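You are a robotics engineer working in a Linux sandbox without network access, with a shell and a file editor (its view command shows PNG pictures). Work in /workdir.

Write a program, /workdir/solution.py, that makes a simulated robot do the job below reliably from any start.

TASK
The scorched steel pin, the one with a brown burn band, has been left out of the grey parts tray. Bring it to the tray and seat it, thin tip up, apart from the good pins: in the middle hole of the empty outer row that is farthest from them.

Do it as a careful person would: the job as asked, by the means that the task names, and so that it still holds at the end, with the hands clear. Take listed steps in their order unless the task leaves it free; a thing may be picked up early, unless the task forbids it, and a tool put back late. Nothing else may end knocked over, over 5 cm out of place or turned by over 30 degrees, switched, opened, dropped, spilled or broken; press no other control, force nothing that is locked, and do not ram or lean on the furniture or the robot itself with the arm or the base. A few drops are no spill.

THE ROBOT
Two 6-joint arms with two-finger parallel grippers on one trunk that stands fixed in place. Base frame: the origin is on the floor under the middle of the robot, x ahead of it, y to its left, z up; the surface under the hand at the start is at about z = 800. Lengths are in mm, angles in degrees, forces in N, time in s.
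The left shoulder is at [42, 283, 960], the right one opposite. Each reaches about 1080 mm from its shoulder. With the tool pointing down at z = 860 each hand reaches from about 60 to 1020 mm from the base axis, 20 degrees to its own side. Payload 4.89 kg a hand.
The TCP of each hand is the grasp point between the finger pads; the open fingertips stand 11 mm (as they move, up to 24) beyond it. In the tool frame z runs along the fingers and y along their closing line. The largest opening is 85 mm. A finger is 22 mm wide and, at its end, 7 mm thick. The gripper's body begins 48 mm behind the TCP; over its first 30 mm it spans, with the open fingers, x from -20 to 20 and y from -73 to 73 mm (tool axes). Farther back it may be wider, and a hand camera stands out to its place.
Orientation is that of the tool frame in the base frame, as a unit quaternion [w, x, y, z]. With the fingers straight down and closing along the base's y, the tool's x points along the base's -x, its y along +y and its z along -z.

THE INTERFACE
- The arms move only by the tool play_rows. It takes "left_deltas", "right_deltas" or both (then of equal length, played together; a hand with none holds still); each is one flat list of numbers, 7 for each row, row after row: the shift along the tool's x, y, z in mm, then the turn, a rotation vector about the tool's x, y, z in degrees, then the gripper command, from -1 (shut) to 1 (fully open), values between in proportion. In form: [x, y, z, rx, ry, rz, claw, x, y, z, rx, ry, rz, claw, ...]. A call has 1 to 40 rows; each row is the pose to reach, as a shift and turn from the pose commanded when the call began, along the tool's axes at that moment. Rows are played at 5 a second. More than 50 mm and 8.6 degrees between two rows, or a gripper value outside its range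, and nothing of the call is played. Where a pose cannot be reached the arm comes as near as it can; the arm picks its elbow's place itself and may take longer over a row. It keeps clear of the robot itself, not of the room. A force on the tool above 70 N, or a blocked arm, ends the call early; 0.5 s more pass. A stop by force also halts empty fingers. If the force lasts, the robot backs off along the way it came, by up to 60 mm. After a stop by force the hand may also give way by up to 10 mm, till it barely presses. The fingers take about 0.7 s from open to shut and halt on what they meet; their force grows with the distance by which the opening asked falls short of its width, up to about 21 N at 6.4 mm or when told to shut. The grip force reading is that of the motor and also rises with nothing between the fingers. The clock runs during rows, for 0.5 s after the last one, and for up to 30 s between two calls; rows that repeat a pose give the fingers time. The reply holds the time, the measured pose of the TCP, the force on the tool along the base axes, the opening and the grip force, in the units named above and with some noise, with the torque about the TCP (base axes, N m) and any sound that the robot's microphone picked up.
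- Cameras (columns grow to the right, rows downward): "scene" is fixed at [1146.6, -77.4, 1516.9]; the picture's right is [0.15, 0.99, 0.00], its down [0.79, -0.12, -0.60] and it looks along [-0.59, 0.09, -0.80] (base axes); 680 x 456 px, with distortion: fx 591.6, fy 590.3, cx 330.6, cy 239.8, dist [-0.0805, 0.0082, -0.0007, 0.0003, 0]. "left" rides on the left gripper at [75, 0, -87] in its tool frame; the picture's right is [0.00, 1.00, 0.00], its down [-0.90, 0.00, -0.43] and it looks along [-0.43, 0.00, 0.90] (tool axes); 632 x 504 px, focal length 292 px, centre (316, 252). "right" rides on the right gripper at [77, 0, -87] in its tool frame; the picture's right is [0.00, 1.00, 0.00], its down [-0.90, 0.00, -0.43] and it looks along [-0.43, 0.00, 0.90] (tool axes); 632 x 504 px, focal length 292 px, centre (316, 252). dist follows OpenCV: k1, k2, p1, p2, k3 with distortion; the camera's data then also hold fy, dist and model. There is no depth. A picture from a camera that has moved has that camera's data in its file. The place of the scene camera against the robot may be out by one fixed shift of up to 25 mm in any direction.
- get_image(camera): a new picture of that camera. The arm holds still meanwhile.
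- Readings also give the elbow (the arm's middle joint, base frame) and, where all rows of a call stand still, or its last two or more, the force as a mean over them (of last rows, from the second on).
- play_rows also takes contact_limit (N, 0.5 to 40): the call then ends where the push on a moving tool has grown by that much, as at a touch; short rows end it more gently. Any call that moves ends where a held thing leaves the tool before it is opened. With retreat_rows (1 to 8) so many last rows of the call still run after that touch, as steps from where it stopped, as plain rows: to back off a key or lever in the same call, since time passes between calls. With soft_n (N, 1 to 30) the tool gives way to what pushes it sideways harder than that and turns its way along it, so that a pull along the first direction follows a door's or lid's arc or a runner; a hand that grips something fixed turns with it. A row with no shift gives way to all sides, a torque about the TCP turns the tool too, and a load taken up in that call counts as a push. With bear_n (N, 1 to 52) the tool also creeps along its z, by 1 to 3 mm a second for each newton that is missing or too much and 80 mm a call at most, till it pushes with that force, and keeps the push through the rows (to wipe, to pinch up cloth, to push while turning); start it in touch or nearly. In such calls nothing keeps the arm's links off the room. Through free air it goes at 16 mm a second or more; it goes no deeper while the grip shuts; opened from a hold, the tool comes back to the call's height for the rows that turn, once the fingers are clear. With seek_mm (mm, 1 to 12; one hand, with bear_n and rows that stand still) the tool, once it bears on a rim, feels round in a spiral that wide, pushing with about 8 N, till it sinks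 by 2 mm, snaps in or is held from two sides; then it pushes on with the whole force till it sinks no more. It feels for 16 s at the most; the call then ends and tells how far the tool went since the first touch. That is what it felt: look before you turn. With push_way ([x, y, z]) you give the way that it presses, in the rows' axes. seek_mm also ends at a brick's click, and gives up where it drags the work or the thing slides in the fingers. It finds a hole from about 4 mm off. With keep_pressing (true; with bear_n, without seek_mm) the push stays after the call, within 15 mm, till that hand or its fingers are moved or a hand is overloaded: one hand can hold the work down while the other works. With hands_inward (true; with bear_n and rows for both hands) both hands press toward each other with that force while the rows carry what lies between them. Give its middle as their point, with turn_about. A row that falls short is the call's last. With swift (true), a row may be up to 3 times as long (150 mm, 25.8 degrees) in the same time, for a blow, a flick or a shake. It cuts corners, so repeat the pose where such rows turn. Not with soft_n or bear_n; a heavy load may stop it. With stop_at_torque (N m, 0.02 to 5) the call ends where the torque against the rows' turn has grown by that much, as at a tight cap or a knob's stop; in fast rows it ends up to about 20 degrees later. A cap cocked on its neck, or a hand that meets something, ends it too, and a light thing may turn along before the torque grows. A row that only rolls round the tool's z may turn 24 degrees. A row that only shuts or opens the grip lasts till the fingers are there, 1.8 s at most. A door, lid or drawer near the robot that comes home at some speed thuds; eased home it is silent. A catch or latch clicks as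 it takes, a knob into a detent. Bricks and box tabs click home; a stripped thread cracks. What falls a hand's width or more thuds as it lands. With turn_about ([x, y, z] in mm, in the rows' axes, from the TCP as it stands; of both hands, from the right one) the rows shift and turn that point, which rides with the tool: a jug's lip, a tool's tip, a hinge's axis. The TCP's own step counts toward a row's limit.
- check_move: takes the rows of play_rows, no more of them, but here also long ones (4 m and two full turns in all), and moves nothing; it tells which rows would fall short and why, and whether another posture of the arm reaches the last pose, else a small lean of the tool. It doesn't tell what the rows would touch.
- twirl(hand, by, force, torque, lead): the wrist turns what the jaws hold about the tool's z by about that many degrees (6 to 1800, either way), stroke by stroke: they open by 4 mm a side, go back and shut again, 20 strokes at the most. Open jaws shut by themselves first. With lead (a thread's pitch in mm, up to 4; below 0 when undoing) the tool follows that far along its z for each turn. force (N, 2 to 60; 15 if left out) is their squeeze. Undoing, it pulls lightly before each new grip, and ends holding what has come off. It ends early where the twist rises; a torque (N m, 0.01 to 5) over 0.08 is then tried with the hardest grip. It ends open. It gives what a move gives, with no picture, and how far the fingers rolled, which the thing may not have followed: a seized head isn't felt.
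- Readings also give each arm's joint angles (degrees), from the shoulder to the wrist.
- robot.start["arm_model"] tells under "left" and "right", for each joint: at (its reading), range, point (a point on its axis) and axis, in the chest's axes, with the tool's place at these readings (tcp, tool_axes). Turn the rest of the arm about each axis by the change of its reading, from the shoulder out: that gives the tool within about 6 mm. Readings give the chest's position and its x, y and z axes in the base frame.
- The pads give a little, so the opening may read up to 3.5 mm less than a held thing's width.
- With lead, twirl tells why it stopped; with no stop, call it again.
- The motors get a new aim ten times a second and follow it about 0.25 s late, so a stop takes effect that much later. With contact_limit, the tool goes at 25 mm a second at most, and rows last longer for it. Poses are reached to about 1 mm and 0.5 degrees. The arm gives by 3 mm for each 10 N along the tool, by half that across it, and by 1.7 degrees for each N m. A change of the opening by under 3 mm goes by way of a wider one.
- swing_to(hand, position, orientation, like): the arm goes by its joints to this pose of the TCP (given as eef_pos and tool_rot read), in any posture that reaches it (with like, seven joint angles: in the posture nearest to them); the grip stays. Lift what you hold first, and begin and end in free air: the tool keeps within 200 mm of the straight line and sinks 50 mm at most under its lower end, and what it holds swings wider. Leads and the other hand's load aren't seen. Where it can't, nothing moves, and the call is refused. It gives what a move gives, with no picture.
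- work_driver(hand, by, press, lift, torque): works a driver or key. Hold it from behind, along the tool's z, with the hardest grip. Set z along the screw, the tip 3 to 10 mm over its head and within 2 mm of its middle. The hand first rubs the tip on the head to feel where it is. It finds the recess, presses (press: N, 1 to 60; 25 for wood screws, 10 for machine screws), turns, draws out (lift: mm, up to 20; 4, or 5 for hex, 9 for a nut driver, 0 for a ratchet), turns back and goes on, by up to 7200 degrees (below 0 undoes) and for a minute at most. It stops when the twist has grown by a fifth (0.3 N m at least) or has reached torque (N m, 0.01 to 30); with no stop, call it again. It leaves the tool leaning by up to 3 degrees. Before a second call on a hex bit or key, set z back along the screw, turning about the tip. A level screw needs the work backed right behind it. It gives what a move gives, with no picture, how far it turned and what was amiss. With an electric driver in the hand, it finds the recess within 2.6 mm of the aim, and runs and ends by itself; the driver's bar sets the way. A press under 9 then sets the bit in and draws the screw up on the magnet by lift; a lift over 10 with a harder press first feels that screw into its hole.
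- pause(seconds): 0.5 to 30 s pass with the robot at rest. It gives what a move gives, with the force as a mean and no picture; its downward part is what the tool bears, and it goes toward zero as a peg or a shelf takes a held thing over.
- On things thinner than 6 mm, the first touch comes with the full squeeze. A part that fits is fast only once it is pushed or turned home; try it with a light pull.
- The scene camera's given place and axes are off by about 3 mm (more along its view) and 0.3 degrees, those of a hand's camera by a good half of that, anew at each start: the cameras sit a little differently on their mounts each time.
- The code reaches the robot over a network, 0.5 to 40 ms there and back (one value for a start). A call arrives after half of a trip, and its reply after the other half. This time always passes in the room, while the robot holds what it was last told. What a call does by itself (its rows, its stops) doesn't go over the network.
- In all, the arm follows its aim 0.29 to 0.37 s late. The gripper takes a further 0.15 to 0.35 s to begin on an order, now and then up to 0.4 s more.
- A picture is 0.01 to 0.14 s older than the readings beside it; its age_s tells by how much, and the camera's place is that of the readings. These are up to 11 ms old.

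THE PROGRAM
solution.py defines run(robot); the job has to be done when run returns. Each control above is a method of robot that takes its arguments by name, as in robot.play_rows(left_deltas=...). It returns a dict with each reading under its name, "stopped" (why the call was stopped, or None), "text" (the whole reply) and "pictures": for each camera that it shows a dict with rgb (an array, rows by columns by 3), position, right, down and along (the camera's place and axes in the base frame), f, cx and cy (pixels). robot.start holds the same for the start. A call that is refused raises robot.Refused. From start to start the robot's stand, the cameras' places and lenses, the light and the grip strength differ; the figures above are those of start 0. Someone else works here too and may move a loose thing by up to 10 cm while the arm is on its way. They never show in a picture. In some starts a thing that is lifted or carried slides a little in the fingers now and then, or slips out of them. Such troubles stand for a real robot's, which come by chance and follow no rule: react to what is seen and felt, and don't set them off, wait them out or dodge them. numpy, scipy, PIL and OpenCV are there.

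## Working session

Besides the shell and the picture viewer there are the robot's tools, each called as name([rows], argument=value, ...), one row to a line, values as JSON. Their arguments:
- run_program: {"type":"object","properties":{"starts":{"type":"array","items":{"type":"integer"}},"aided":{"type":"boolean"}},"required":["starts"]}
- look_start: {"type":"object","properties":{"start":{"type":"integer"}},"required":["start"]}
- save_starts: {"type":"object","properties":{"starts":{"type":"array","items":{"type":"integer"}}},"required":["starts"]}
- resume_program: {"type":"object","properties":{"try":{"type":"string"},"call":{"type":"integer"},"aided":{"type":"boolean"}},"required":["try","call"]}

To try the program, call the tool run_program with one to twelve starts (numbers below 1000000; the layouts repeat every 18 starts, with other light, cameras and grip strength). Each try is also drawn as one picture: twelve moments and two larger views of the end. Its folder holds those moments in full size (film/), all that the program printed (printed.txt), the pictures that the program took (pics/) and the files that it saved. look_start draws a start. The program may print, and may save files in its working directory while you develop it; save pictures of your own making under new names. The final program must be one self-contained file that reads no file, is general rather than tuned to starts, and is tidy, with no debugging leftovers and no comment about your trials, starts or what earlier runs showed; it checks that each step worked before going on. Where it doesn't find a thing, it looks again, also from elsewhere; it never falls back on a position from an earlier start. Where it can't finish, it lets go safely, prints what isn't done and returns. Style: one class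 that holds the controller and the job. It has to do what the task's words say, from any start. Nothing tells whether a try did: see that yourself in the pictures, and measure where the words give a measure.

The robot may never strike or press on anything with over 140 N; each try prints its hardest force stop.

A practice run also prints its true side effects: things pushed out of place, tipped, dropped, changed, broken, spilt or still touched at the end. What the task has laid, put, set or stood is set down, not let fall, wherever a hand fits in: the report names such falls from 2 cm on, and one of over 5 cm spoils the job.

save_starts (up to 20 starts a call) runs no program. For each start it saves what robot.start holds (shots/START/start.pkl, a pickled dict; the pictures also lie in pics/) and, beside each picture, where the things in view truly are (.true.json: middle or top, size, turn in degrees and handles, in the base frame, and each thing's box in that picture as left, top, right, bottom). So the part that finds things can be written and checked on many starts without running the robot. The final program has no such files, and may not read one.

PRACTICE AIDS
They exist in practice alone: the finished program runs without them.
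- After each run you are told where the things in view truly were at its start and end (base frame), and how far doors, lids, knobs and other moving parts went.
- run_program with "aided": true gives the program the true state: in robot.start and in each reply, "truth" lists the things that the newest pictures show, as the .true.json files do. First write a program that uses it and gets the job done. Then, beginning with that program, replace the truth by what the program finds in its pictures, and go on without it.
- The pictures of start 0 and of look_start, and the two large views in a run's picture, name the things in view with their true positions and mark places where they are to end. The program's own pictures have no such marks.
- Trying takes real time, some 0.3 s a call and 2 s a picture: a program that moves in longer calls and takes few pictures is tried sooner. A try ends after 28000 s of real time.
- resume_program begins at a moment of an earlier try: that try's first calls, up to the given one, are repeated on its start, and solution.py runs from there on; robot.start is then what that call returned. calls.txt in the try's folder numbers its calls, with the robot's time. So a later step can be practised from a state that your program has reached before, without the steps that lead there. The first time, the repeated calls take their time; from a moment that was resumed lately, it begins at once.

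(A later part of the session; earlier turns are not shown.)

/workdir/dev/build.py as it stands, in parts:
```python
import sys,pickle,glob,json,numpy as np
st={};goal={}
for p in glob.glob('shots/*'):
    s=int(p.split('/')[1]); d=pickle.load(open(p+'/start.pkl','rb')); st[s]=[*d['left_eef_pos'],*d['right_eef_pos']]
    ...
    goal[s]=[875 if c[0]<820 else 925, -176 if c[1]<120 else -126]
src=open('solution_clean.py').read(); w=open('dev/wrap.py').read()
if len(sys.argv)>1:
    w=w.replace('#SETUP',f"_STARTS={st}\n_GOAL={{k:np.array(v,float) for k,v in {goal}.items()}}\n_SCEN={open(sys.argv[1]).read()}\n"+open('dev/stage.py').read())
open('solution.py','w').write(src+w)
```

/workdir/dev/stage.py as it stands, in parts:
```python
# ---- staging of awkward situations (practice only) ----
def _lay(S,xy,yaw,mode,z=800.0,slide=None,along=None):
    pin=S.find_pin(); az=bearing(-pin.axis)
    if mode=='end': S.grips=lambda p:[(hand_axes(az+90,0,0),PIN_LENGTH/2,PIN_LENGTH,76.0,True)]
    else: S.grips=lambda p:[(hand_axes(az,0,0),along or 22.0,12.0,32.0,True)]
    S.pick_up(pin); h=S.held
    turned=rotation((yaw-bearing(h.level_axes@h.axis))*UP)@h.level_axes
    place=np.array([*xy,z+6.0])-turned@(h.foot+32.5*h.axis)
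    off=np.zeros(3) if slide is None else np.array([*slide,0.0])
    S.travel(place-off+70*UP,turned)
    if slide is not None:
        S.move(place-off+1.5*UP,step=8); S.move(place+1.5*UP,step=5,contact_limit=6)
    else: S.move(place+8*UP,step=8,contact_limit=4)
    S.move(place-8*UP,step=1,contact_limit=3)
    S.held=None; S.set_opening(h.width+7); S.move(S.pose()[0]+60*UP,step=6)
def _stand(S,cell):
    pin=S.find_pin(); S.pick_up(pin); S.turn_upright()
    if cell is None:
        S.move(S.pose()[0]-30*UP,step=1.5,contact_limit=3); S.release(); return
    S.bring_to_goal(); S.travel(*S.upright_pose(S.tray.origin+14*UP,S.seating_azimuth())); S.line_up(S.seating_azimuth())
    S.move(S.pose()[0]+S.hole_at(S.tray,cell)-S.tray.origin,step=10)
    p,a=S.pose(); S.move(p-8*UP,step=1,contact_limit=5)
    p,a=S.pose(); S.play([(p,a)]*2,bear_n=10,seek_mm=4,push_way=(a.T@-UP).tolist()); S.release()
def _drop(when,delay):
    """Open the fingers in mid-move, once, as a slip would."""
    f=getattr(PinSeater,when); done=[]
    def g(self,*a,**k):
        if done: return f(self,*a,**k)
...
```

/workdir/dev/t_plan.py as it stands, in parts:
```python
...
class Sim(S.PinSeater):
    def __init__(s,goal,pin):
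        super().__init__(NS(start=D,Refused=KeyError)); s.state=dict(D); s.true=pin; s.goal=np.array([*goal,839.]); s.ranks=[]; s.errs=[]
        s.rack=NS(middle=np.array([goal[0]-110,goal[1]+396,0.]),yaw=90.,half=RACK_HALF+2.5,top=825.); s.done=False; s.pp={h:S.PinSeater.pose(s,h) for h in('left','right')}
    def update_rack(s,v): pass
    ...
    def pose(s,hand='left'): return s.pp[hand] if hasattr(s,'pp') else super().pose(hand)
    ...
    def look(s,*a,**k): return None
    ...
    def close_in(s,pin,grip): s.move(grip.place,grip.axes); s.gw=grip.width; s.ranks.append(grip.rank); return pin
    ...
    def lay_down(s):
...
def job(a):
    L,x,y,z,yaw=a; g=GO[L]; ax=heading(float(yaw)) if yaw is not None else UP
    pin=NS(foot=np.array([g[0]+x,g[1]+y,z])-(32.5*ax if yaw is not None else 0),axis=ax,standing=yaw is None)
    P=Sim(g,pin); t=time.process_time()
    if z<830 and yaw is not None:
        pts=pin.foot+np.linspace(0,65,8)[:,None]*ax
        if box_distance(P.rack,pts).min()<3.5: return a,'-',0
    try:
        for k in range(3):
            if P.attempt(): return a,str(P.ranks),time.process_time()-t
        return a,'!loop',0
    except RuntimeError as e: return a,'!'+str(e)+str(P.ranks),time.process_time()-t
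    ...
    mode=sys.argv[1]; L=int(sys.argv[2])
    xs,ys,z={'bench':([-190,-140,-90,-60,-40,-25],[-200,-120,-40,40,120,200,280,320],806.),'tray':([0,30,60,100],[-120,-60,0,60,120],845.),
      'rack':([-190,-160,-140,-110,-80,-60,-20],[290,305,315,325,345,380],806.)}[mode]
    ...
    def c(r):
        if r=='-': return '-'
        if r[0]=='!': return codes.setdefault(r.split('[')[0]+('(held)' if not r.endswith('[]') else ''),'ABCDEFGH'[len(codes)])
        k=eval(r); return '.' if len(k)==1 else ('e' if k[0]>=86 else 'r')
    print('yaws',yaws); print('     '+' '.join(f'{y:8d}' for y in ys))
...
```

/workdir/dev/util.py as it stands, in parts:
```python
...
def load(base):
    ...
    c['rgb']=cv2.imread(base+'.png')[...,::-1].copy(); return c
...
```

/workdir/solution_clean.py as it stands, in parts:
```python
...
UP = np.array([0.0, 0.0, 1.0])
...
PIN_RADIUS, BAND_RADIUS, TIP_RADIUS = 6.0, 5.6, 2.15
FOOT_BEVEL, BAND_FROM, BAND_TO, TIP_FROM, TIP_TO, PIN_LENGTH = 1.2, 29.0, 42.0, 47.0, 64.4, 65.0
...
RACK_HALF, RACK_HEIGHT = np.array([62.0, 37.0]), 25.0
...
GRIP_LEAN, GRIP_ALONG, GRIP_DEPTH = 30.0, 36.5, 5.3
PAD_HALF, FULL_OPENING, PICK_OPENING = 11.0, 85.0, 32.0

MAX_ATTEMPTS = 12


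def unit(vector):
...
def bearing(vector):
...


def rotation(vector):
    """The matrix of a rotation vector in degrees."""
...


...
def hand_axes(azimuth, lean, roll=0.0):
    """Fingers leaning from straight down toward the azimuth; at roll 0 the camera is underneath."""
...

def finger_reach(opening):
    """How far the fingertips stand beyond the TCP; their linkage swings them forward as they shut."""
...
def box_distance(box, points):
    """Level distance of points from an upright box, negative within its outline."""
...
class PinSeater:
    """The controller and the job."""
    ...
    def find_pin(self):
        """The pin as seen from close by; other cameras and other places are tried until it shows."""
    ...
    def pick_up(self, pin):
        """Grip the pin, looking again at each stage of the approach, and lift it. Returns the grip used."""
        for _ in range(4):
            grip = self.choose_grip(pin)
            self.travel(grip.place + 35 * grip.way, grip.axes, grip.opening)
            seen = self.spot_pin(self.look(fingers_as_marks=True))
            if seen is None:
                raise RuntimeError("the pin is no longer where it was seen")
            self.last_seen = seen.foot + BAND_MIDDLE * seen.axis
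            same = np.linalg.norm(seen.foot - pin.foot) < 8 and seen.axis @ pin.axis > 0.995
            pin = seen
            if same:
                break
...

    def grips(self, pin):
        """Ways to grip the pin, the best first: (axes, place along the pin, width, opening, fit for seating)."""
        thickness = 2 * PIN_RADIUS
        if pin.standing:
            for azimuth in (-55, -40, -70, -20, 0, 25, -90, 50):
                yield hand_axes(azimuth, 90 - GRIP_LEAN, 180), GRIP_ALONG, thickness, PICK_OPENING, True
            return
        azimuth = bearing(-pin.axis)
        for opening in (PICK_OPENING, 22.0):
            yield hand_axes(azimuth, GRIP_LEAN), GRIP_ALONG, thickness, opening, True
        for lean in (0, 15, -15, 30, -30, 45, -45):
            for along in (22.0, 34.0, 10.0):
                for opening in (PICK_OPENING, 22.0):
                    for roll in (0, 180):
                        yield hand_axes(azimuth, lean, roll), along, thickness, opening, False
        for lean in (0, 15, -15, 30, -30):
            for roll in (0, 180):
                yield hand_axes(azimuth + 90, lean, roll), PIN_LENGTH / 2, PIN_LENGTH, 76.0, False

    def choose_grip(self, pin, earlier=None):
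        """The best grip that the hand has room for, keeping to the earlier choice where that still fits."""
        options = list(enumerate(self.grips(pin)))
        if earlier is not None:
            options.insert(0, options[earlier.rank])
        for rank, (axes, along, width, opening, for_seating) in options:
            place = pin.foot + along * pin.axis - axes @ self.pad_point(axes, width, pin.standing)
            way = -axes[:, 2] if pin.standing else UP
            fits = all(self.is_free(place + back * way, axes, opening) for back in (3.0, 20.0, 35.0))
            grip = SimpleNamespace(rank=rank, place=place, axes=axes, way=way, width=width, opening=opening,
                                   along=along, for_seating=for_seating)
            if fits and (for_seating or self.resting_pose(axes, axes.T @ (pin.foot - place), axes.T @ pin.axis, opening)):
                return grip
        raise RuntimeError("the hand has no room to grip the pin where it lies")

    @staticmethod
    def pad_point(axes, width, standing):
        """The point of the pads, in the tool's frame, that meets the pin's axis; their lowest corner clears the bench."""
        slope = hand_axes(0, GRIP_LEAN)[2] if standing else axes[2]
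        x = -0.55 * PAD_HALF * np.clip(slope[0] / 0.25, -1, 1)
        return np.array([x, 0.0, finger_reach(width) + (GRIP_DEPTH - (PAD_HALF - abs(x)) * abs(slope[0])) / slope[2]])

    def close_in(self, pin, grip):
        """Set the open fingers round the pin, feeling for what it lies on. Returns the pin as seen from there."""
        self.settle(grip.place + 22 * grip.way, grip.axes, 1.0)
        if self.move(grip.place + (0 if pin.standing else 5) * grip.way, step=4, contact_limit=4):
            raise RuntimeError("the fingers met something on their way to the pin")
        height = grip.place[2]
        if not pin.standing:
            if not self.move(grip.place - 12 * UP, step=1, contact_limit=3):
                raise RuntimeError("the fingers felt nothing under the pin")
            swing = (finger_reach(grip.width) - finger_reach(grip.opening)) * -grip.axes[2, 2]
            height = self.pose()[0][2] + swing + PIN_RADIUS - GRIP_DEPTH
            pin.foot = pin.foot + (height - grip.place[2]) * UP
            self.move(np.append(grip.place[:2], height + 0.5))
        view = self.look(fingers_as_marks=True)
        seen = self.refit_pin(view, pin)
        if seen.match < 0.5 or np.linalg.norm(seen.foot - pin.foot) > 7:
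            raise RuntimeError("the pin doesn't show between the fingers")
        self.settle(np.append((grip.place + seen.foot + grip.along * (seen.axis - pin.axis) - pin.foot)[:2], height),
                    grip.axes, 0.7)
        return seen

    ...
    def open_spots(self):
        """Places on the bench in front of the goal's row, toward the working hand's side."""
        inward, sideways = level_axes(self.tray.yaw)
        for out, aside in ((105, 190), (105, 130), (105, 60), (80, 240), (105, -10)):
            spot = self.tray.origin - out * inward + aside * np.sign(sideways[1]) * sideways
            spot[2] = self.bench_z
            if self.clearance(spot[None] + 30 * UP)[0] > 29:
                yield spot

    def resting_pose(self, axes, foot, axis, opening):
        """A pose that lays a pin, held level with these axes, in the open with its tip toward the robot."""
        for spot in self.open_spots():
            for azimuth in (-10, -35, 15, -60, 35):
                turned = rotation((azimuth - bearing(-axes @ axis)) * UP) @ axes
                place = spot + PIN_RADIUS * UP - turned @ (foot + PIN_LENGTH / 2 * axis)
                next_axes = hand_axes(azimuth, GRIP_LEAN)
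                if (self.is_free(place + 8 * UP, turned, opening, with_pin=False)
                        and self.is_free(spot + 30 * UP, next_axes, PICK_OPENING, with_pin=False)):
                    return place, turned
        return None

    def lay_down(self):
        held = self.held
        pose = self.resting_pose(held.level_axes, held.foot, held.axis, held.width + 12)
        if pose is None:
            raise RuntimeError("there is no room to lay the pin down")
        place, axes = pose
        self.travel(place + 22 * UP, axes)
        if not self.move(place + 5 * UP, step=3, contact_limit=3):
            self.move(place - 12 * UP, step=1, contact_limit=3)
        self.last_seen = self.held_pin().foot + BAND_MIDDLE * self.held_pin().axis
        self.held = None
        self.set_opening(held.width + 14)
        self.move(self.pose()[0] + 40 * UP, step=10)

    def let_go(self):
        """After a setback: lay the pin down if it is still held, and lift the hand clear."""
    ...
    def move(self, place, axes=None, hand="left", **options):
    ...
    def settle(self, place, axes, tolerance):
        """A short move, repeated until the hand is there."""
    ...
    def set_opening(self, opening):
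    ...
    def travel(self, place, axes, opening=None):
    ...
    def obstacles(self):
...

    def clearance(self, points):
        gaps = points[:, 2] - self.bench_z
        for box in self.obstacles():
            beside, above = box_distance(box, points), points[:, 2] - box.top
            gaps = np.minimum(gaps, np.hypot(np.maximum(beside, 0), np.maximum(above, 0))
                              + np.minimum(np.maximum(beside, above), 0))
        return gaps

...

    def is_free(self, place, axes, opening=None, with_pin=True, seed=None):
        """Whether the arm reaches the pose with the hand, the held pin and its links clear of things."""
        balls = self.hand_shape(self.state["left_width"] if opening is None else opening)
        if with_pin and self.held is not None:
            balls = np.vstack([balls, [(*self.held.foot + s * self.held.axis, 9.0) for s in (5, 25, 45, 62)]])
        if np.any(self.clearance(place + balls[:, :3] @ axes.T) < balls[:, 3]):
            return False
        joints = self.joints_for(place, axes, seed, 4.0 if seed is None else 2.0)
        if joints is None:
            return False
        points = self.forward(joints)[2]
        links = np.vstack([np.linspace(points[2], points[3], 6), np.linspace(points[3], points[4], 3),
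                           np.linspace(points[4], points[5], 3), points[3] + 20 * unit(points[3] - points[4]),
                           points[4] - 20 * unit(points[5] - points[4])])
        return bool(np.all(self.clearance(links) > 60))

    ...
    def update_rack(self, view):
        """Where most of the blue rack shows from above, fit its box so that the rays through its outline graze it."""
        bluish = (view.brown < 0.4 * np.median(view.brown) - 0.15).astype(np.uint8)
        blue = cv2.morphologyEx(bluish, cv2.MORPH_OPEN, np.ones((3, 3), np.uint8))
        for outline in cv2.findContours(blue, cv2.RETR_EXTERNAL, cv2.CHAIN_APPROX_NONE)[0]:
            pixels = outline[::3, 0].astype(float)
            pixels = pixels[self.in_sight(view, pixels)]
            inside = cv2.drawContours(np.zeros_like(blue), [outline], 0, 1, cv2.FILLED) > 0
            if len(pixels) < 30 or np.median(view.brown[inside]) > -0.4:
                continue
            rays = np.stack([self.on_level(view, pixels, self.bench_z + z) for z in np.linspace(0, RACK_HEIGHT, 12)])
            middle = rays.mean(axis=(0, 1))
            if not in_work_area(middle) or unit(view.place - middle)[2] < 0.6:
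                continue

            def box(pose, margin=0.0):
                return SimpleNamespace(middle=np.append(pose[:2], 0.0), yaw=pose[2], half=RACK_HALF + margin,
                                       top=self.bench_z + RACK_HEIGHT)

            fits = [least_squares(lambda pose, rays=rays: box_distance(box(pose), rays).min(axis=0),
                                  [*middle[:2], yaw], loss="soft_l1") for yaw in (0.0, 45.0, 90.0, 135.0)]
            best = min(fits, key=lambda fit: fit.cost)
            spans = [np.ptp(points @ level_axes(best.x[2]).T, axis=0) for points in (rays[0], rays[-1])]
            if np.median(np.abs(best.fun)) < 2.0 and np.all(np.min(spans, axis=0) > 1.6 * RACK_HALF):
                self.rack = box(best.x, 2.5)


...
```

```bash
cd /workdir && grep -n -B4 -A12 "slipped" runs/008_start112/log.txt | cut -c1-200; grep -h "line_up\|insert ->" runs/008_start1*/log.txt runs/010*/log.txt | sed 's/.*width/width/' | tr '\n' ';' | cut -c1-2500; python3 -c "
import pickle;d=pickle.load(open('shots/0/start.pkl','rb'))
for h in('left','right'): print(d['arm_model'][h])"
```

```text
21-23.1 play -> False n=13 rows=2 {} at [837.4, 100.2, 827.7] F[0.2, 0.4, -0.6] w31.5 q7 13.8  [0.0s]
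22-24.2 play -> False n=14 rows=2 {} at [836.1, 99.5, 827.8] F[0.6, 0.5, 0.7] w31.5 q7 14.5  [0.0s]
23-24.2 close_in -> {foot=[878.4,100.1,806.1] axis=[-1.0,-0.01,0.0] match=0.8423721 standing=False}  [0.1s]
24-26.5 play -> False n=15 rows=5 {} at [836.0, 99.7, 827.2] F[0.3, -0.3, -1.3] w12.0 q7 14.5  [0.0s]
25:28.7 play !! the pin slipped out of the fingers
26-31.1 play -> False n=17 rows=5 {} at [836.1, 99.8, 852.4] F[0.4, 0.0, -0.2] w22.0 q7 14.5  [0.0s]
27-33.0 play -> False n=18 rows=6 {} at [836.0, 99.7, 901.8] F[-1.3, -1.0, -0.3] w22.0 q7 14.5  [0.0s]
28-36.0 play -> False n=19 rows=11 {} at [862.5, 100.6, 933.3] F[0.2, -0.2, -0.4] w85.3 q7 13.0  [0.0s]
29-36.0 look -> view () {} n=20 w=85.3 shifts=  [0.1s]
30-36.0 spot_pin -> {foot=[882.2,97.3,806.0] axis=[-1.0,-0.03,-0.0] match=0.8952948 standing=False}  [0.7s]
31-36.0 choose_grip -> {rank=0 place=[840.5,96.2,827.3] width=12.00 opening=32.00 along=36.50 for_seating=True}  [0.0s]
32-39.8 play -> False n=21 rows=11 {} at [840.4, 95.9, 861.9] F[0.0, 0.6, 0.3] w32.3 q7 15.3  [0.0s]
33-39.8 look -> view () {'fingers_as_marks': True} n=22 w=32.3 shifts=['[-2.9,0.8]', '[-3.4,-0.2]']  [0.1s]
34-39.8 spot_pin -> {foot=[881.3,96.8,806.0] axis=[-1.0,-0.03,0.0] match=0.8611232 standing=False}  [0.4s]
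35-39.8 choose_grip -> {rank=0 place=[839.5,95.6,827.3] width=12.00 opening=32.00 along=36.50 for_seating=True}  [0.0s]
36-41.6 play -> False n=23 rows=3 {} at [839.6, 96.2, 848.7] F[0.5, -0.1, 0.5] w32.3 q7 15.3  [0.0s]
37-43.6 play -> False n=24 rows=6 {'contact_limit': 4} at [838.7, 94.6, 832.5] F[0.7, -0.2, 0.0] w32.3 q7 15.4  [0.0s]
width=12.00} foot-goal [-0.1,0.4,6.2] [1.6s];width=12.00} foot-goal [-0.4,0.2,6.9] [0.7s];width=12.00} foot-goal [-0.8,0.6,-14.5] [2.4s];width=12.00} foot-goal [-0.4,0.4,6.2] [1.1s];width=12.00} foot-goal [-0.3,0.7,-16.9] [1.1s];width=12.00} foot-goal [-0.2,0.0,6.8] [0.9s];width=12.00} foot-goal [-0.4,-0.7,-13.6] [0.9s];width=12.10} foot-goal [-0.4,-0.3,6.6] [1.0s];width=12.10} foot-goal [0.0,-0.5,-13.4] [1.0s];width=12.00} foot-goal [0.1,0.4,6.5] [1.7s];width=12.00} foot-goal [0.5,0.8,-15.6] [1.8s];width=12.00} foot-goal [0.1,0.7,6.0] [1.7s];width=12.00} foot-goal [0.5,0.9,-16.1] [1.8s];width=11.80} foot-goal [-0.6,-0.0,6.0] [0.9s];width=11.80} foot-goal [-0.4,-0.8,-15.5] [1.0s];width=11.90} foot-goal [0.3,0.1,7.0] [1.8s];width=11.90} foot-goal [-0.0,0.1,-15.2] [1.9s];width=12.10} foot-goal [-0.4,0.0,5.8] [1.6s];width=12.10} foot-goal [-1.3,0.7,-16.3] [1.6s];width=11.80} foot-goal [-0.4,0.0,5.7] [0.9s];width=11.80} foot-goal [-0.4,0.1,-15.9] [1.0s];width=12.00} foot-goal [-0.1,0.6,6.8] [1.7s];width=12.00} foot-goal [-0.1,0.9,-16.2] [1.8s];width=12.10} foot-goal [-0.1,0.0,6.9] [0.8s];width=12.10} foot-goal [0.1,-0.3,-14.5] [0.8s];width=12.00} foot-goal [0.1,0.3,6.8] [1.4s];width=12.00} foot-goal [0.2,0.1,-14.4] [1.5s];width=12.30} foot-goal [-0.2,-0.4,6.8] [0.7s];width=12.30} foot-goal [-0.4,0.3,-16.8] [0.8s];width=11.90} foot-goal [0.1,-0.3,6.6] [0.7s];width=12.00} foot-goal [0.3,0.2,6.8] [1.5s];width=12.00} foot-goal [0.0,-0.1,-16.5] [1.5s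];
{'at': [7.32, 10.28, 0.0, 86.94, 97.22, 90.0, 7.31], 'range': [[-170.0, 170.0], [-95.0, 112.0], [0.0, 0.0], [2.0, 164.0], [-66.0, 273.0], [-170.0, 170.0], [-175.0, 175.0]], 'point': [[60.0, 420.0, 0.0], [42.4, 283.1, 0.0], [42.4, 283.1, 0.0], [134.3, 403.4, 418.2], [520.1, 353.8, 368.9], [503.9, 227.9, 368.9], [603.0, 215.1, 268.9]], 'axis': [[0.0, 0.0, -1.0], [0.1275, 0.9918, 0.0], [0.0, 0.0, 0.0], [0.1275, 0.9918, 0.0], [-0.1275, -0.9918, 0.0], [0.9918, -0.1275, 0.0], [0.0, 0.0001, 1.0]], 'slides': [False, False, False, False, False, False, False], 'tcp': [603.0, 215.1, 126.9], 'tool_axes': [[-1.0, 0.0002, 0.0], [0.0002, 1.0, -0.0001], [0.0, -0.0001, -1.0]]}
{'at': [7.41, 14.63, 0.0, 86.68, 101.31, 90.0, 7.43], 'range': [[-170.0, 170.0], [-95.0, 112.0], [0.0, 0.0], [2.0, 164.0], [-66.0, 273.0], [-170.0, 170.0], [-175.0, 175.0]], 'point': [[60.0, -420.0, 0.0], [42.2, -283.2, 0.0], [42.2, -283.2, 0.0], [165.5, -399.2, 411.2], [546.7, -349.6, 334.4], [530.3, -223.7, 334.4], [629.5, -210.8, 234.4]], 'axis': [[0.0, 0.0, 1.0], [-0.129, 0.9916, 0.0], [0.0, 0.0, 0.0], [-0.129, 0.9916, 0.0], [0.129, -0.9916, 0.0], [-0.9916, -0.129, -0.0001], [0.0001, 0.0, -1.0]], 'slides': [False, False, False, False, False, False, False], 'tcp': [629.5, -210.8, 92.4], 'tool_axes': [[-1.0, 0.0002, -0.0001], [0.0002, 1.0, 0.0], [0.0001, 0.0, -1.0]]}
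```

```bash
cd /workdir && python3 - <<'E'
s=open('solution_clean.py').read()
def rep(a,b,n=1):
    global s
    assert s.count(a)==n,(a,s.count(a)); s=s.replace(a,b)
i=s.index("    def grips(self, pin):"); j=s.index("    def close_in(self")
s=s[:i]+'''    def grips(self, pin):
        """Ways to grip the pin, the best first. The first ones are fit for seating it, the others for moving it."""
        def grip(axes, along, opening, for_seating=False, width=2 * PIN_RADIUS, aside=0.0):
            place = pin.foot + along * pin.axis - axes @ self.pad_point(axes, width, pin.standing, aside)
            return SimpleNamespace(place=place, axes=axes, way=-axes[:, 2] if pin.standing else UP, along=along,
                                   width=width, opening=opening, for_seating=for_seating)

        if pin.standing:
            return [grip(hand_axes(azimuth, 90 - GRIP_LEAN, 180), GRIP_ALONG, PICK_OPENING, True)
                    for azimuth in (-55, -40, -70, -20, 0, 25, -90, 50)]
        azimuth, openings, rolls = bearing(-pin.axis), (PICK_OPENING, 22.0), (0, 180)
        leans = (0, 15, -15, 30, -30, 45, -45, 60, -60)
        seating = [grip(hand_axes(azimuth, GRIP_LEAN), GRIP_ALONG, opening, True) for opening in openings]
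        across = [grip(hand_axes(azimuth, lean, roll), along, opening)
                  for lean in leans for along in (22.0, 34.0, 10.0) for opening in openings for roll in rolls]
        by_the_ends = [grip(hand_axes(azimuth + 90, lean, roll), PIN_LENGTH / 2, 76.0, width=PIN_LENGTH, aside=aside)
                       for lean in leans for aside in ((0.0, -7.0, 7.0) if lean == 0 else (0.0,)) for roll in rolls]
        return seating + across + by_the_ends

    def choose_grip(self, pin, earlier=None):
        """The best grip that the hand has room for, keeping to the earlier choice where that still fits."""
        options = list(enumerate(self.grips(pin)))
        for margin in (3.0, -1.0):
            for rank, grip in ([options[earlier.rank]] if earlier else []) + options:
                axes, opening = grip.axes, grip.opening
                fits = (all(self.is_free(grip.place + back * grip.way, axes, opening, margin=margin) for back in (3, 20))
                        and self.is_free(grip.place + HOVER * grip.way, axes, opening))
                if fits and (grip.for_seating or self.resting_pose(
                        axes, axes.T @ (pin.foot - grip.place), axes.T @ pin.axis, opening)):
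                    grip.rank = rank
                    return grip
        raise RuntimeError("the hand has no room to grip the pin where it lies")

    @staticmethod
    def pad_point(axes, width, standing, aside=0.0):
        """The point of the pads, in the tool's frame, that meets the pin's axis; their lowest corner clears the bench."""
        slope = hand_axes(0, GRIP_LEAN)[2] if standing else axes[2]
        x = aside - np.sign(slope[0]) * max(PAD_HALF - 2.5 / max(abs(slope[0]), 0.1), 0.0)
        return np.array([x, 0.0, finger_reach(width) + (GRIP_DEPTH - (PAD_HALF - abs(x)) * abs(slope[0])) / slope[2]])

'''+s[j:]
rep("grip.place + 35 * grip.way","grip.place + HOVER * grip.way",2)
rep("self.settle(grip.place + 22 * grip.way, grip.axes, 1.0)","self.settle(grip.place + HOVER * grip.way, grip.axes, 1.0)")
rep("if self.move(grip.place + (0 if pin.standing else 5) * grip.way, step=4, contact_limit=4):","if self.move(grip.place + (0 if pin.standing else 5) * grip.way, step=5, contact_limit=4):")
rep("PAD_HALF, FULL_OPENING, PICK_OPENING = 11.0, 85.0, 32.0\n","PAD_HALF, FULL_OPENING, PICK_OPENING = 11.0, 85.0, 32.0\n\n# How far short of a grip the hand stops for a last look.\nHOVER = 42.0\n")
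i=s.index("    def resting_pose(self"); j=s.index("    def lay_down(self")
s=s[:i]+'''    def resting_pose(self, axes, foot, axis, opening):
        """A pose that lays a pin, held level with these axes, in the open; if it can, with its tip toward the robot."""
        lying = bearing(-axes @ axis)
        for azimuths in ((-10, -35, 15), (lying, lying + 30, lying - 30)):
            for spot in self.open_spots():
                for azimuth in azimuths:
                    turned = rotation((azimuth - lying) * UP) @ axes
                    place = spot + PIN_RADIUS * UP - turned @ (foot + PIN_LENGTH / 2 * axis)
                    if all(self.is_free(place + rise * UP, turned, opening, with_pin=False) for rise in (8, 40)):
                        return place, turned
        return None

'''+s[j:]
rep('''    def clearance(self, points):
        gaps = points[:, 2] - self.bench_z
        for box in self.obstacles():
            beside, above = box_distance(box, points), points[:, 2] - box.top
''','''    def clearance(self, points, margin=0.0):
        """Each point's distance from the bench and from the things on it, widened by the margin."""
        gaps = points[:, 2] - self.bench_z
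        for box in self.obstacles():
            beside, above = box_distance(box, points) - margin, points[:, 2] - box.top
''')
rep("def is_free(self, place, axes, opening=None, with_pin=True, seed=None):","def is_free(self, place, axes, opening=None, with_pin=True, seed=None, margin=0.0):")
rep("self.clearance(place + balls[:, :3] @ axes.T) < balls","self.clearance(place + balls[:, :3] @ axes.T, margin) < balls")
rep('''            def box(pose, margin=0.0):
                return SimpleNamespace(middle=np.append(pose[:2], 0.0), yaw=pose[2], half=RACK_HALF + margin,
''','''            def box(pose):
                return SimpleNamespace(middle=np.append(pose[:2], 0.0), yaw=pose[2], half=RACK_HALF,
''')
rep("self.rack = box(best.x, 2.5)","self.rack = box(best.x)")
open('solution_clean.py','w').write(s)
t=open('dev/t_plan.py').read()
t=t.replace("half=RACK_HALF+2.5","half=RACK_HALF").replace("min()<3.5","min()<5.9").replace("k[0]>=86 else 'r')","k[0]>=110 else 'r') if len(k)<3 else '3'").replace("'.' if len(k)==1 else ('e'","'.' if len(k)==1 else ('e'").replace("[-200,-120,-40,40,120,200,280,320]","[-100,-40,0,40,120,200]").replace("[-190,-140,-90,-60,-40,-25]","[-140,-90,-60,-40,-25]").replace("for k in range(3):","for k in range(4):")
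open('dev/t_plan.py','w').write(t)
E
time python3 dev/t_plan.py bench 1
```

```text
yaws [180, 135, 90, 45, 0, -45, -90, -135]
         -100      -40        0       40      120      200
-140 r.re333e ...e333e ...e333e ...3rrr. ...rrrr. ....rr..
 -90 ArAe333e ..re333e ...e333e ...e333e ...rrrr. ...rrrr.
 -60 ArAeA3Ae r.ee33ee ..ee33ee ...e333e ...3333r ...rrrr.
 -40 AAAAA3AA ArAA33AA r.eA33eA .AeA33eA .AeA33eA ...3rr3.
 -25 AAAAA3AA AAAA33AA AAAA3AAA AAAA3AAA AAAA3AAA e..e333e
{'!the hand has no room to grip the pin where it lies': 'A'} max cpu 6.363821790000003
real	3m48.866s
user	7m24.712s
sys	0m0.239s
```

```bash
cd /workdir && python3 - <<'E'
s=open('solution_clean.py').read()
def rep(a,b,n=1):
    global s
    assert s.count(a)==n,(a,s.count(a)); s=s.replace(a,b)
rep('''                       for lean in leans for aside in ((0.0, -7.0, 7.0) if lean == 0 else (0.0,)) for roll in rolls]
        return seating + across + by_the_ends
''','''                       for aside in (0.0, -0.65, 0.65) for lean in leans for roll in rolls]
        by_the_tip = [grip(hand_axes(azimuth, lean, roll), (TIP_FROM + TIP_TO) / 2, 18.0, width=2 * TIP_RADIUS)
                      for lean in leans for roll in rolls]
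        return seating + across + by_the_ends + by_the_tip
''')
rep("for along in (22.0, 34.0, 10.0) for opening","for along in (22.0, 36.0, 6.0) for opening")
rep('''        x = aside - np.sign(slope[0]) * max(PAD_HALF - 2.5 / max(abs(slope[0]), 0.1), 0.0)
''','''        span = min(2.5 / max(abs(slope[0]), 0.1), PAD_HALF)
        x = aside * span - np.sign(slope[0]) * (PAD_HALF - span)
''')
rep("((105, 190), (105, 130), (105, 60), (80, 240), (105, -10))","((105, 235), (105, 180), (105, 120), (105, 60))")
open('solution_clean.py','w').write(s)
t=open('dev/t_plan.py').read()
t=t.replace("[-140,-90,-60,-40,-25]","[-60,-40,-25,-15]").replace("[-100,-40,0,40,120,200]","[-40,40,120,170]")
open('dev/t_plan.py','w').write(t)
E
time python3 dev/t_plan.py bench 1; python3 dev/t_plan.py bench 0
```

```text
yaws [180, 135, 90, 45, 0, -45, -90, -135]
          -40       40      120      170
 -60 r.ee33ee ...e3rre ...rrrrr ...rrrr.
 -40 eeAA33AA .eeA33eA .eeArreA .eerrrre
 -25 eeAA33AA eeAA33AA eAAAr3AA eeee33re
 -15 AAAAAAAA eAAA3AAA eAAA3AAA eeAe33re
{'!the hand has no room to grip the pin where it lies': 'A'} max cpu 7.270837029999999
yaws [180, 135, 90, 45, 0, -45, -90, -135]
          -40       40      120      170
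 -60 ...errre ...rrrr. ...rrrr. ...rrrr.
 -40 .eeArreA .eerrree .eerrree .eerrrre
 -25 eeAA3rAA eeeArreA eAerrree eeeerrre
 -15 eAAA3AAA eAAArAAA eAAArAAA eeeerrre
{'!the hand has no room to grip the pin where it lies': 'A'} max cpu 4.5650373590000015
real	1m59.692s
user	3m41.666s
sys	0m0.229s
```

```bash
cd /workdir && time python3 dev/t_plan.py rack 0; time python3 dev/t_plan.py tray 1
```

```text
yaws [180, 165, 150, -165, -150, 90, -90, 0]
          290      305      315      325      345      380
-190 .....r.r .....r.r .....r.r .....r.r .....r.r ..A..r.r
-160 .....r.r .....r.r rer.-r.r ree--rer -----ee- -----ee-
-140 .....r.r .rrer--r eere---r ee-----r -------- --------
-110 .....r.r .rrer--r ee-e---e e------e -------- --------
 -80 .....r.r .rrer--r rr-ee--e r--e---e -------- --------
 -60 .....r.r .....r.r r.-rrr.r r--rrrer -----ee- -----ee-
 -20 .....r.r .....r.r .....r.r .....r.r ..r..r.r .rr..r.r
{'!there is no free way for the arm': 'A'} max cpu 1.7588696620000093
Still running in the background as job /tmp/bash_jobs.1000/63e3d1220edd (pid 3025).
real	2m3.699s
user	3m42.749s
sys	0m0.212s
```

```bash
cd /workdir && tail -7 /tmp/bash_jobs.1000/63e3d1220edd/stdout
```

```text
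yaws [180, 135, 90, 45, 0, -45, -90, -135]
         -120      -60        0       60      120
   0 AAAAAAAA ArAeA3Ae rrAe33Ae r.ee333e ..re33re
  30 BBBBBBBB AeAAA3AA ArAeA3Ae rree33ee r.ee33ee
  60 BBBBBBBB BBBBBBBB AeAAA3AA erAe33Ae rree33ee
 100 BBBBBBBB BBBBBBBB BBBBBBBB AeAAA3AA erAe33Ae
{'!the hand has no room to grip the pin where it lies': 'A', "!the scorched pin wasn't found": 'B'} max cpu 13.407739389000028
```

```bash
cd /workdir && python3 - <<'E'
s=open('dev/stage.py').read()
i=s.index("def _lay("); j=s.index("def _stand(")
s=s[:i]+'''def _lay(S,xy,yaw,mode,z=800.0,slide=None,along=None):
    off=np.zeros(3) if slide is None else np.array([*slide,0.0])
    def target(axes,foot,axis):
        turned=rotation((yaw-bearing(axes@axis))*UP)@axes
        return np.array([*xy,z+6.0])-turned@(foot+32.5*axis),turned
    def grips(p):
        out=[]
        for g in PinSeater.grips(S,p):
            if (g.width>60)!=(mode=='end') or (along and abs(g.along-along)>1): continue
            pl,tu=target(g.axes,g.axes.T@(p.foot-g.place),g.axes.T@p.axis)
            if S.is_free(pl-off+60*UP,tu,g.opening) and S.is_free(pl+3*UP,tu,g.width+7,margin=-5) and S.is_free(g.place+3*UP,g.axes,g.opening):
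                g.for_seating=True; out.append(g)
        return out
    S.grips=grips
    for _ in range(4):
        try:
            S.pick_up(S.find_pin()); h=S.held
            place,turned=target(h.level_axes,h.foot,h.axis)
            S.travel(place-off+60*UP,turned); break
        except RuntimeError as e: print('staging:',e); S.let_go()
    if slide is not None:
        S.move(place-off+1.5*UP,step=8); S.move(place+1.5*UP,step=5,contact_limit=6)
    else: S.move(place+8*UP,step=8,contact_limit=4)
    S.move(S.pose()[0]-16*UP,step=1,contact_limit=3)
    S.held=None; S.set_opening(h.width+7); S.move(S.pose()[0]+60*UP-off/4,step=6)
'''+s[j:]
open('dev/stage.py','w').write(s)
E
cat > dev/scen1.txt <<'E'
{200:('R',(0,-72),180,'end'),204:('E',(-14,120),90,'end'),206:('E',(-12,60),0,'across',800.,(35,0),6.),207:('E',(-5,60),180,'across',800.,(35,0),55.7),
201:('G',(15,60),170,'across',839.),210:('stand',None),211:('G',(-215,200),100,'across',806.),
213:('drop','turn_upright',0.5),214:('drop','bring_to_goal',0.6),215:('drop','insert',0.5),216:('drop','line_up',0.0),217:('drop','turn_upright',0.8),218:('drop','insert',0.2)}
E
python3 dev/build.py dev/scen1.txt; python3 -c "import solution"
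```

```text
(no output)
```

run_program(starts=[200,204,206,207,201,210,211], aided=true)

```text
start 200: the program ran to its end; ended at 164 s after 89 calls; force stops 0; side effects: none; picture: runs/011_start200/film.png
truly, at the start (base frame, mm): scorched pin middle [848.0, 150.0, 806.0], turned -90.0 degrees; tray front row centre hole top [925.0, -126.0, 823.0], turned -89.0 degrees; pin rack middle [815.0, 270.0, 812.0], turned -90.0 degrees; sponge middle [470.0, -590.0, 816.0]
truly, at the end (base frame, mm): scorched pin middle [925.0, -126.0, 855.0], turned 17.0 degrees; tray front row centre hole top [925.0, -126.0, 823.0], turned -89.0 degrees; parts tray middle [1052.0, -119.0, 820.0], turned -89.0 degrees; pin rack middle [816.0, 264.0, 812.0], turned -90.0 degrees; steel pin middle [1115.0, -62.0, 855.0], turned 78.0 degrees; steel pin middle [1115.0, -82.0, 855.0], turned 115.0 degrees; steel pin middle [1115.0, -42.0, 855.0], turned 41.0 degrees; steel pin middle [1116.0, -103.0, 855.0], turned 152.0 degrees; steel pin middle [1114.0, -21.0, 855.0], turned 4.0 degrees; steel pin middle [1116.0, -123.0, 855.0], turned -171.0 degrees; steel pin middle [1117.0, -143.0, 855.0], turned -134.0 degrees; sponge middle [470.0, -590.0, 816.0]; steel pin middle [1147.0, -61.0, 855.0], turned 68.0 degrees; steel pin middle [1147.0, -82.0, 855.0], turned 105.0 degrees; steel pin middle [1147.0, -41.0, 855.0], turned 31.0 degrees; steel pin middle [1148.0, -102.0, 855.0], turned 142.0 degrees
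SCENARIO ('R', (0, -72), 180, 'end')
staging: the pin slipped out of the fingers
staging: the pin slipped out of the fingers
staging: the hand has no room to grip the pin where it lies
staging: the hand has no room to grip the pin where it lies
STAGED TRUE [842.0, 137.0, 806.0] -90.0 90 after call 58
The scorched pin is seated, tip up, in the middle of the outer row.

start 204: the program ran to its end; ended at 154 s after 89 calls; force stops 0; side effects: none; picture: runs/011_start204/film.png
truly, at the start (base frame, mm): scorched pin middle [798.0, 150.0, 806.0], turned -90.0 degrees; tray front row centre hole top [875.0, -126.0, 823.0], turned -89.0 degrees; pin rack middle [765.0, 270.0, 812.0], turned -90.0 degrees
truly, at the end (base frame, mm): scorched pin middle [875.0, -127.0, 855.0], turned 41.0 degrees; tray front row centre hole top [875.0, -126.0, 823.0], turned -89.0 degrees; parts tray middle [1002.0, -119.0, 820.0], turned -89.0 degrees; steel pin middle [1065.0, -62.0, 855.0], turned 78.0 degrees; steel pin middle [1065.0, -82.0, 855.0], turned 115.0 degrees; steel pin middle [1065.0, -42.0, 855.0], turned 41.0 degrees; steel pin middle [1066.0, -103.0, 855.0], turned 152.0 degrees; steel pin middle [1064.0, -21.0, 855.0], turned 4.0 degrees; steel pin middle [1066.0, -123.0, 855.0], turned -171.0 degrees; steel pin middle [1067.0, -143.0, 855.0], turned -134.0 degrees; steel pin middle [1097.0, -61.0, 855.0], turned 68.0 degrees; steel pin middle [1097.0, -82.0, 855.0], turned 105.0 degrees; steel pin middle [1097.0, -41.0, 855.0], turned 31.0 degrees; steel pin middle [1098.0, -102.0, 855.0], turned 142.0 degrees; steel pin middle [1096.0, -21.0, 855.0], turned -6.0 degrees; steel pin middle [1098.0, -122.0, 855.0], turned 179.0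 degrees
SCENARIO ('E', (-14, 120), 90, 'end')
STAGED TRUE [849.0, -6.0, 806.0] -180.0 90 after call 24
Setback: the hand has no room to grip the pin where it lies
The scorched pin is seated, tip up, in the middle of the outer row.

start 206: the program crashed; ended at 38 s after 20 calls; force stops 0; side effects: none; picture: runs/011_start206/film.png
truly, at the start (base frame, mm): scorched pin middle [848.0, 150.0, 806.0], turned -90.0 degrees; tray front row centre hole top [925.0, -126.0, 823.0], turned -89.0 degrees; pin rack middle [815.0, 270.0, 812.0], turned -90.0 degrees
truly, at the end (base frame, mm): scorched pin middle [848.0, 150.0, 806.0], turned -90.0 degrees; tray front row centre hole top [925.0, -126.0, 823.0], turned -89.0 degrees; pin rack middle [815.0, 270.0, 812.0], turned -90.0 degrees; steel pin middle [1146.0, 0.0, 855.0], turned -43.0 degrees; steel pin middle [1115.0, -62.0, 855.0], turned 78.0 degrees; parts tray middle [1052.0, -119.0, 820.0], turned -89.0 degrees; steel pin middle [1178.0, 0.0, 855.0], turned -53.0 degrees; steel pin middle [1147.0, -82.0, 855.0], turned 105.0 degrees; steel pin middle [1148.0, -102.0, 855.0], turned 142.0 degrees; sponge middle [470.0, -590.0, 816.0]; steel pin middle [1179.0, -101.0, 855.0], turned 132.0 degrees; steel pin middle [1180.0, -122.0, 855.0], turned 169.0 degrees; steel pin middle [1149.0, -163.0, 855.0], turned -107.0 degrees
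SCENARIO ('E', (-12, 60), 0, 'across', 800.0, (35, 0), 6.0)
staging: the hand has no room to grip the pin where it lies
staging: the hand has no room to grip the pin where it lies
staging: the hand has no room to grip the pin where it lies
staging: the hand has no room to grip the pin where it lies
Traceback (most recent call last):
  File "solution.py", line 1209, in run
    _setup(r); PinSeater(r).run()
    ~~~~~~^^^
  File "solution.py", line 1200, in _setup
    else: _lay(S,dict(G=G,R=R,E=E)[sc[0]]+sc[1],*sc[2:])
          ~~~~^^^^^^^^^^^^^^^^^^^^^^^^^^^^^^^^^^^^^^^^^^
  File "solution.py", line 1163, in _lay
    S.move(place-off+1.5*UP,step=8); S.move(place+1.5*UP,step=5,contact_limit=6)
           ^^^^^
UnboundLocalError: cannot access local variable 'place' where it is not associated with a value

Traceback (most recent call last):
  File "solution.py", line 1209, in run
    _setup(r); PinSeater(r).run()
    ~~~~~~^^^
  File "solution.py", line 1200, in _setup
    else: _lay(S,dict(G=G,R=R,E=E)[sc[0]]+sc[1],*sc[2:])
          ~~~~^^^^^^^^^^^^^^^^^^^^^^^^^^^^^^^^^^^^^^^^^^
  File "solution.py", line 1163, in _lay
    S.move(place-off+1.5*UP,step=8); S.move(place+1.5*UP,step=5,contact_limit=6)
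           ^^^^^
UnboundLocalError: cannot access local variable 'place' where it is not associated with a value

start 207: the program ran to its end; ended at 136 s after 78 calls; force stops 0; side effects: none; picture: runs/011_start207/film.png
truly, at the start (base frame, mm): scorched pin middle [798.0, 150.0, 806.0], turned -90.0 degrees; tray front row centre hole top [875.0, -126.0, 823.0], turned -89.0 degrees; pin rack middle [765.0, 270.0, 812.0], turned -90.0 degrees
truly, at the end (base frame, mm): scorched pin middle [876.0, -125.0, 855.0], turned 38.0 degrees; tray front row centre hole top [875.0, -126.0, 823.0], turned -89.0 degrees; parts tray middle [1002.0, -119.0, 820.0], turned -89.0 degrees; steel pin middle [1065.0, -62.0, 855.0], turned 78.0 degrees; steel pin middle [1065.0, -82.0, 855.0], turned 115.0 degrees; steel pin middle [1065.0, -42.0, 855.0], turned 41.0 degrees; steel pin middle [1066.0, -103.0, 855.0], turned 152.0 degrees; steel pin middle [1064.0, -21.0, 855.0], turned 4.0 degrees; steel pin middle [1066.0, -123.0, 855.0], turned -171.0 degrees; steel pin middle [1067.0, -143.0, 855.0], turned -134.0 degrees; steel pin middle [1097.0, -61.0, 855.0], turned 68.0 degrees; steel pin middle [1097.0, -82.0, 855.0], turned 105.0 degrees; steel pin middle [1097.0, -41.0, 855.0], turned 31.0 degrees; steel pin middle [1098.0, -102.0, 855.0], turned 142.0 degrees; steel pin middle [1096.0, -21.0, 855.0], turned -6.0 degrees; steel pin middle [1098.0, -122.0, 855.0], turned 179.0 degrees
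truly, parts that move: spray bottle trigger turns from 0 (shut) to 20 (open) degrees: -0 at the start, -0 to -0 on the way, -0 at the end
SCENARIO ('E', (-5, 60), 180, 'across', 800.0, (35, 0), 55.7)
STAGED TRUE [858.0, -67.0, 806.0] -90.0 90 after call 30
The scorched pin is seated, tip up, in the middle of the outer row.

start 201: the program ran to its end; ended at 254 s after 142 calls; force stops 0; side effects: none; picture: runs/011_start201/film.png
truly, at the start (base frame, mm): scorched pin middle [798.0, 150.0, 806.0], turned -90.0 degrees; tray front row centre hole top [875.0, -126.0, 823.0], turned -89.0 degrees; pin rack middle [765.0, 270.0, 812.0], turned -90.0 degrees
truly, at the end (base frame, mm): scorched pin middle [876.0, -126.0, 855.0], turned 16.0 degrees; tray front row centre hole top [875.0, -126.0, 823.0], turned -89.0 degrees; parts tray middle [1002.0, -119.0, 820.0], turned -89.0 degrees; steel pin middle [1065.0, -62.0, 855.0], turned 78.0 degrees; steel pin middle [1065.0, -82.0, 855.0], turned 115.0 degrees; steel pin middle [1065.0, -42.0, 855.0], turned 41.0 degrees; steel pin middle [1066.0, -103.0, 855.0], turned 152.0 degrees; steel pin middle [1064.0, -21.0, 855.0], turned 4.0 degrees; steel pin middle [1066.0, -123.0, 855.0], turned -171.0 degrees; steel pin middle [1067.0, -143.0, 855.0], turned -134.0 degrees; steel pin middle [1097.0, -61.0, 855.0], turned 68.0 degrees; steel pin middle [1097.0, -82.0, 855.0], turned 105.0 degrees; steel pin middle [1098.0, -102.0, 855.0], turned 142.0 degrees; steel pin middle [1098.0, -122.0, 855.0], turned 179.0 degrees; steel pin middle [1098.0, -143.0, 855.0], turned -144.0 degrees; pin rack middle [765.0, 270.0, 812.0], turned -90.0 degrees
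SCENARIO ('G', (15, 60), 170, 'across', 839.0)
STAGED TRUE [893.0, -66.0, 846.0] -100.0 90 after call 33
Setback: the pin is no longer where it was seen
Setback: the scorched pin wasn't found
The scorched pin is seated, tip up, in the middle of the outer row.

start 210: the program crashed; ended at 32 s after 16 calls; force stops 0; side effects: none; picture: runs/011_start210/film.png
truly, at the start (base frame, mm): scorched pin middle [798.0, 150.0, 806.0], turned -90.0 degrees; tray front row centre hole top [875.0, -126.0, 823.0], turned -89.0 degrees; pin rack middle [765.0, 270.0, 812.0], turned -90.0 degrees
truly, at the end (base frame, mm): scorched pin middle [787.0, 104.0, 806.0], turned -23.0 degrees; tray front row centre hole top [875.0, -126.0, 823.0], turned -89.0 degrees; pin rack middle [765.0, 270.0, 812.0], turned -90.0 degrees; steel pin middle [1064.0, -21.0, 855.0], turned 4.0 degrees; parts tray middle [1002.0, -119.0, 820.0], turned -89.0 degrees; steel pin middle [1065.0, -42.0, 855.0], turned 41.0 degrees; steel pin middle [1065.0, -62.0, 855.0], turned 78.0 degrees; steel pin middle [1096.0, 0.0, 855.0], turned -43.0 degrees; steel pin middle [1096.0, -21.0, 855.0], turned -6.0 degrees; steel pin middle [1065.0, -82.0, 855.0], turned 115.0 degrees; steel pin middle [1066.0, -103.0, 855.0], turned 152.0 degrees; steel pin middle [1066.0, -123.0, 855.0], turned -171.0 degrees; steel pin middle [1128.0, -20.0, 855.0], turned -16.0 degrees; steel pin middle [1067.0, -143.0, 855.0], turned -134.0 degrees
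SCENARIO ('stand', None)
Traceback (most recent call last):
  File "solution.py", line 1209, in run
    _setup(r); PinSeater(r).run()
    ~~~~~~^^^
  File "solution.py", line 1199, in _setup
    if sc[0]=='stand': _stand(S,sc[1])
                       ~~~~~~^^^^^^^^^
  File "solution.py", line 1168, in _stand
    pin=S.find_pin(); S.pick_up(pin); S.turn_upright()
                                      ~~~~~~~~~~~~~~^^
  File "solution.py", line 428, in turn_upright
    if self.try_travel(place, axes):
       ~~~~~~~~~~~~~~~^^^^^^^^^^^^^
  File "solution.py", line 582, in try_travel
    self.follow(way + [(place, axes)], step)
    ~~~~~~~~~~~^^^^^^^^^^^^^^^^^^^^^^^^^^^^^
  File "solution.py", line 540, in follow
    if self.play(poses + poses[-1:], hand, **options):
       ~~~~~~~~~^^^^^^^^^^^^^^^^^^^^^^^^^^^^^^^^^^^^^
  File "solution.py", line 1117, in g
    try: r=f(self,*a,**k)
           ~^^^^^^^^^^^^^
  File "solution.py", line 524, in play
    raise RuntimeError("the pin slipped out of the fingers")
RuntimeError: the pin slipped out of the fingers

Traceback (most recent call last):
  File "solution.py", line 1209, in run
    _setup(r); PinSeater(r).run()
    ~~~~~~^^^
  File "solution.py", line 1199, in _setup
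    if sc[0]=='stand': _stand(S,sc[1])
                       ~~~~~~^^^^^^^^^
  File "solution.py", line 1168, in _stand
    pin=S.find_pin(); S.pick_up(pin); S.turn_upright()
                                      ~~~~~~~~~~~~~~^^
  File "solution.py", line 428, in turn_upright
    if self.try_travel(place, axes):
       ~~~~~~~~~~~~~~~^^^^^^^^^^^^^
  File "solution.py", line 582, in try_travel
    self.follow(way + [(place, axes)], step)
    ~~~~~~~~~~~^^^^^^^^^^^^^^^^^^^^^^^^^^^^^
  File "solution.py", line 540, in follow
    if self.play(poses + poses[-1:], hand, **options):
       ~~~~~~~~~^^^^^^^^^^^^^^^^^^^^^^^^^^^^^^^^^^^^^
  File "solution.py", line 1117, in g
    try: r=f(self,*a,**k)
           ~^^^^^^^^^^^^^
  File "solution.py", line 524, in play
    raise RuntimeError("the pin slipped out of the fingers")
RuntimeError: the pin slipped out of the fingers

start 211: the program ran to its end; ended at 232 s after 104 calls; force stops 0; side effects: none; picture: runs/011_start211/film.png
truly, at the start (base frame, mm): scorched pin middle [848.0, 100.0, 806.0], turned -90.0 degrees; tray front row centre hole top [925.0, -176.0, 823.0], turned -89.0 degrees; pin rack middle [815.0, 220.0, 812.0], turned -90.0 degrees
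truly, at the end (base frame, mm): scorched pin middle [708.0, 22.0, 806.0], turned -170.0 degrees; tray front row centre hole top [925.0, -176.0, 823.0], turned -89.0 degrees; pin rack middle [815.0, 220.0, 812.0], turned -90.0 degrees; parts tray middle [1052.0, -169.0, 820.0], turned -89.0 degrees; steel pin middle [1114.0, -71.0, 855.0], turned 4.0 degrees
SCENARIO ('G', (-215, 200), 100, 'across', 806.0)
STAGED TRUE [708.0, 22.0, 806.0] -170.0 90 after call 27
Setback: the pin is no longer where it was seen
Setback: the pin is no longer where it was seen
Setback: the pin is no longer where it was seen
Setback: the pin is no longer where it was seen
Setback: the pin is no longer where it was seen
Setback: the pin is no longer where it was seen
Setback: the pin is no longer where it was seen
Setback: the pin is no longer where it was seen
Setback: the pin is no longer where it was seen
Setback: the pin is no longer where it was seen
Setback: the pin is no longer where it was seen
Setback: the pin is no longer where it was seen
Not done: the scorched pin is not seated in the tray.
```

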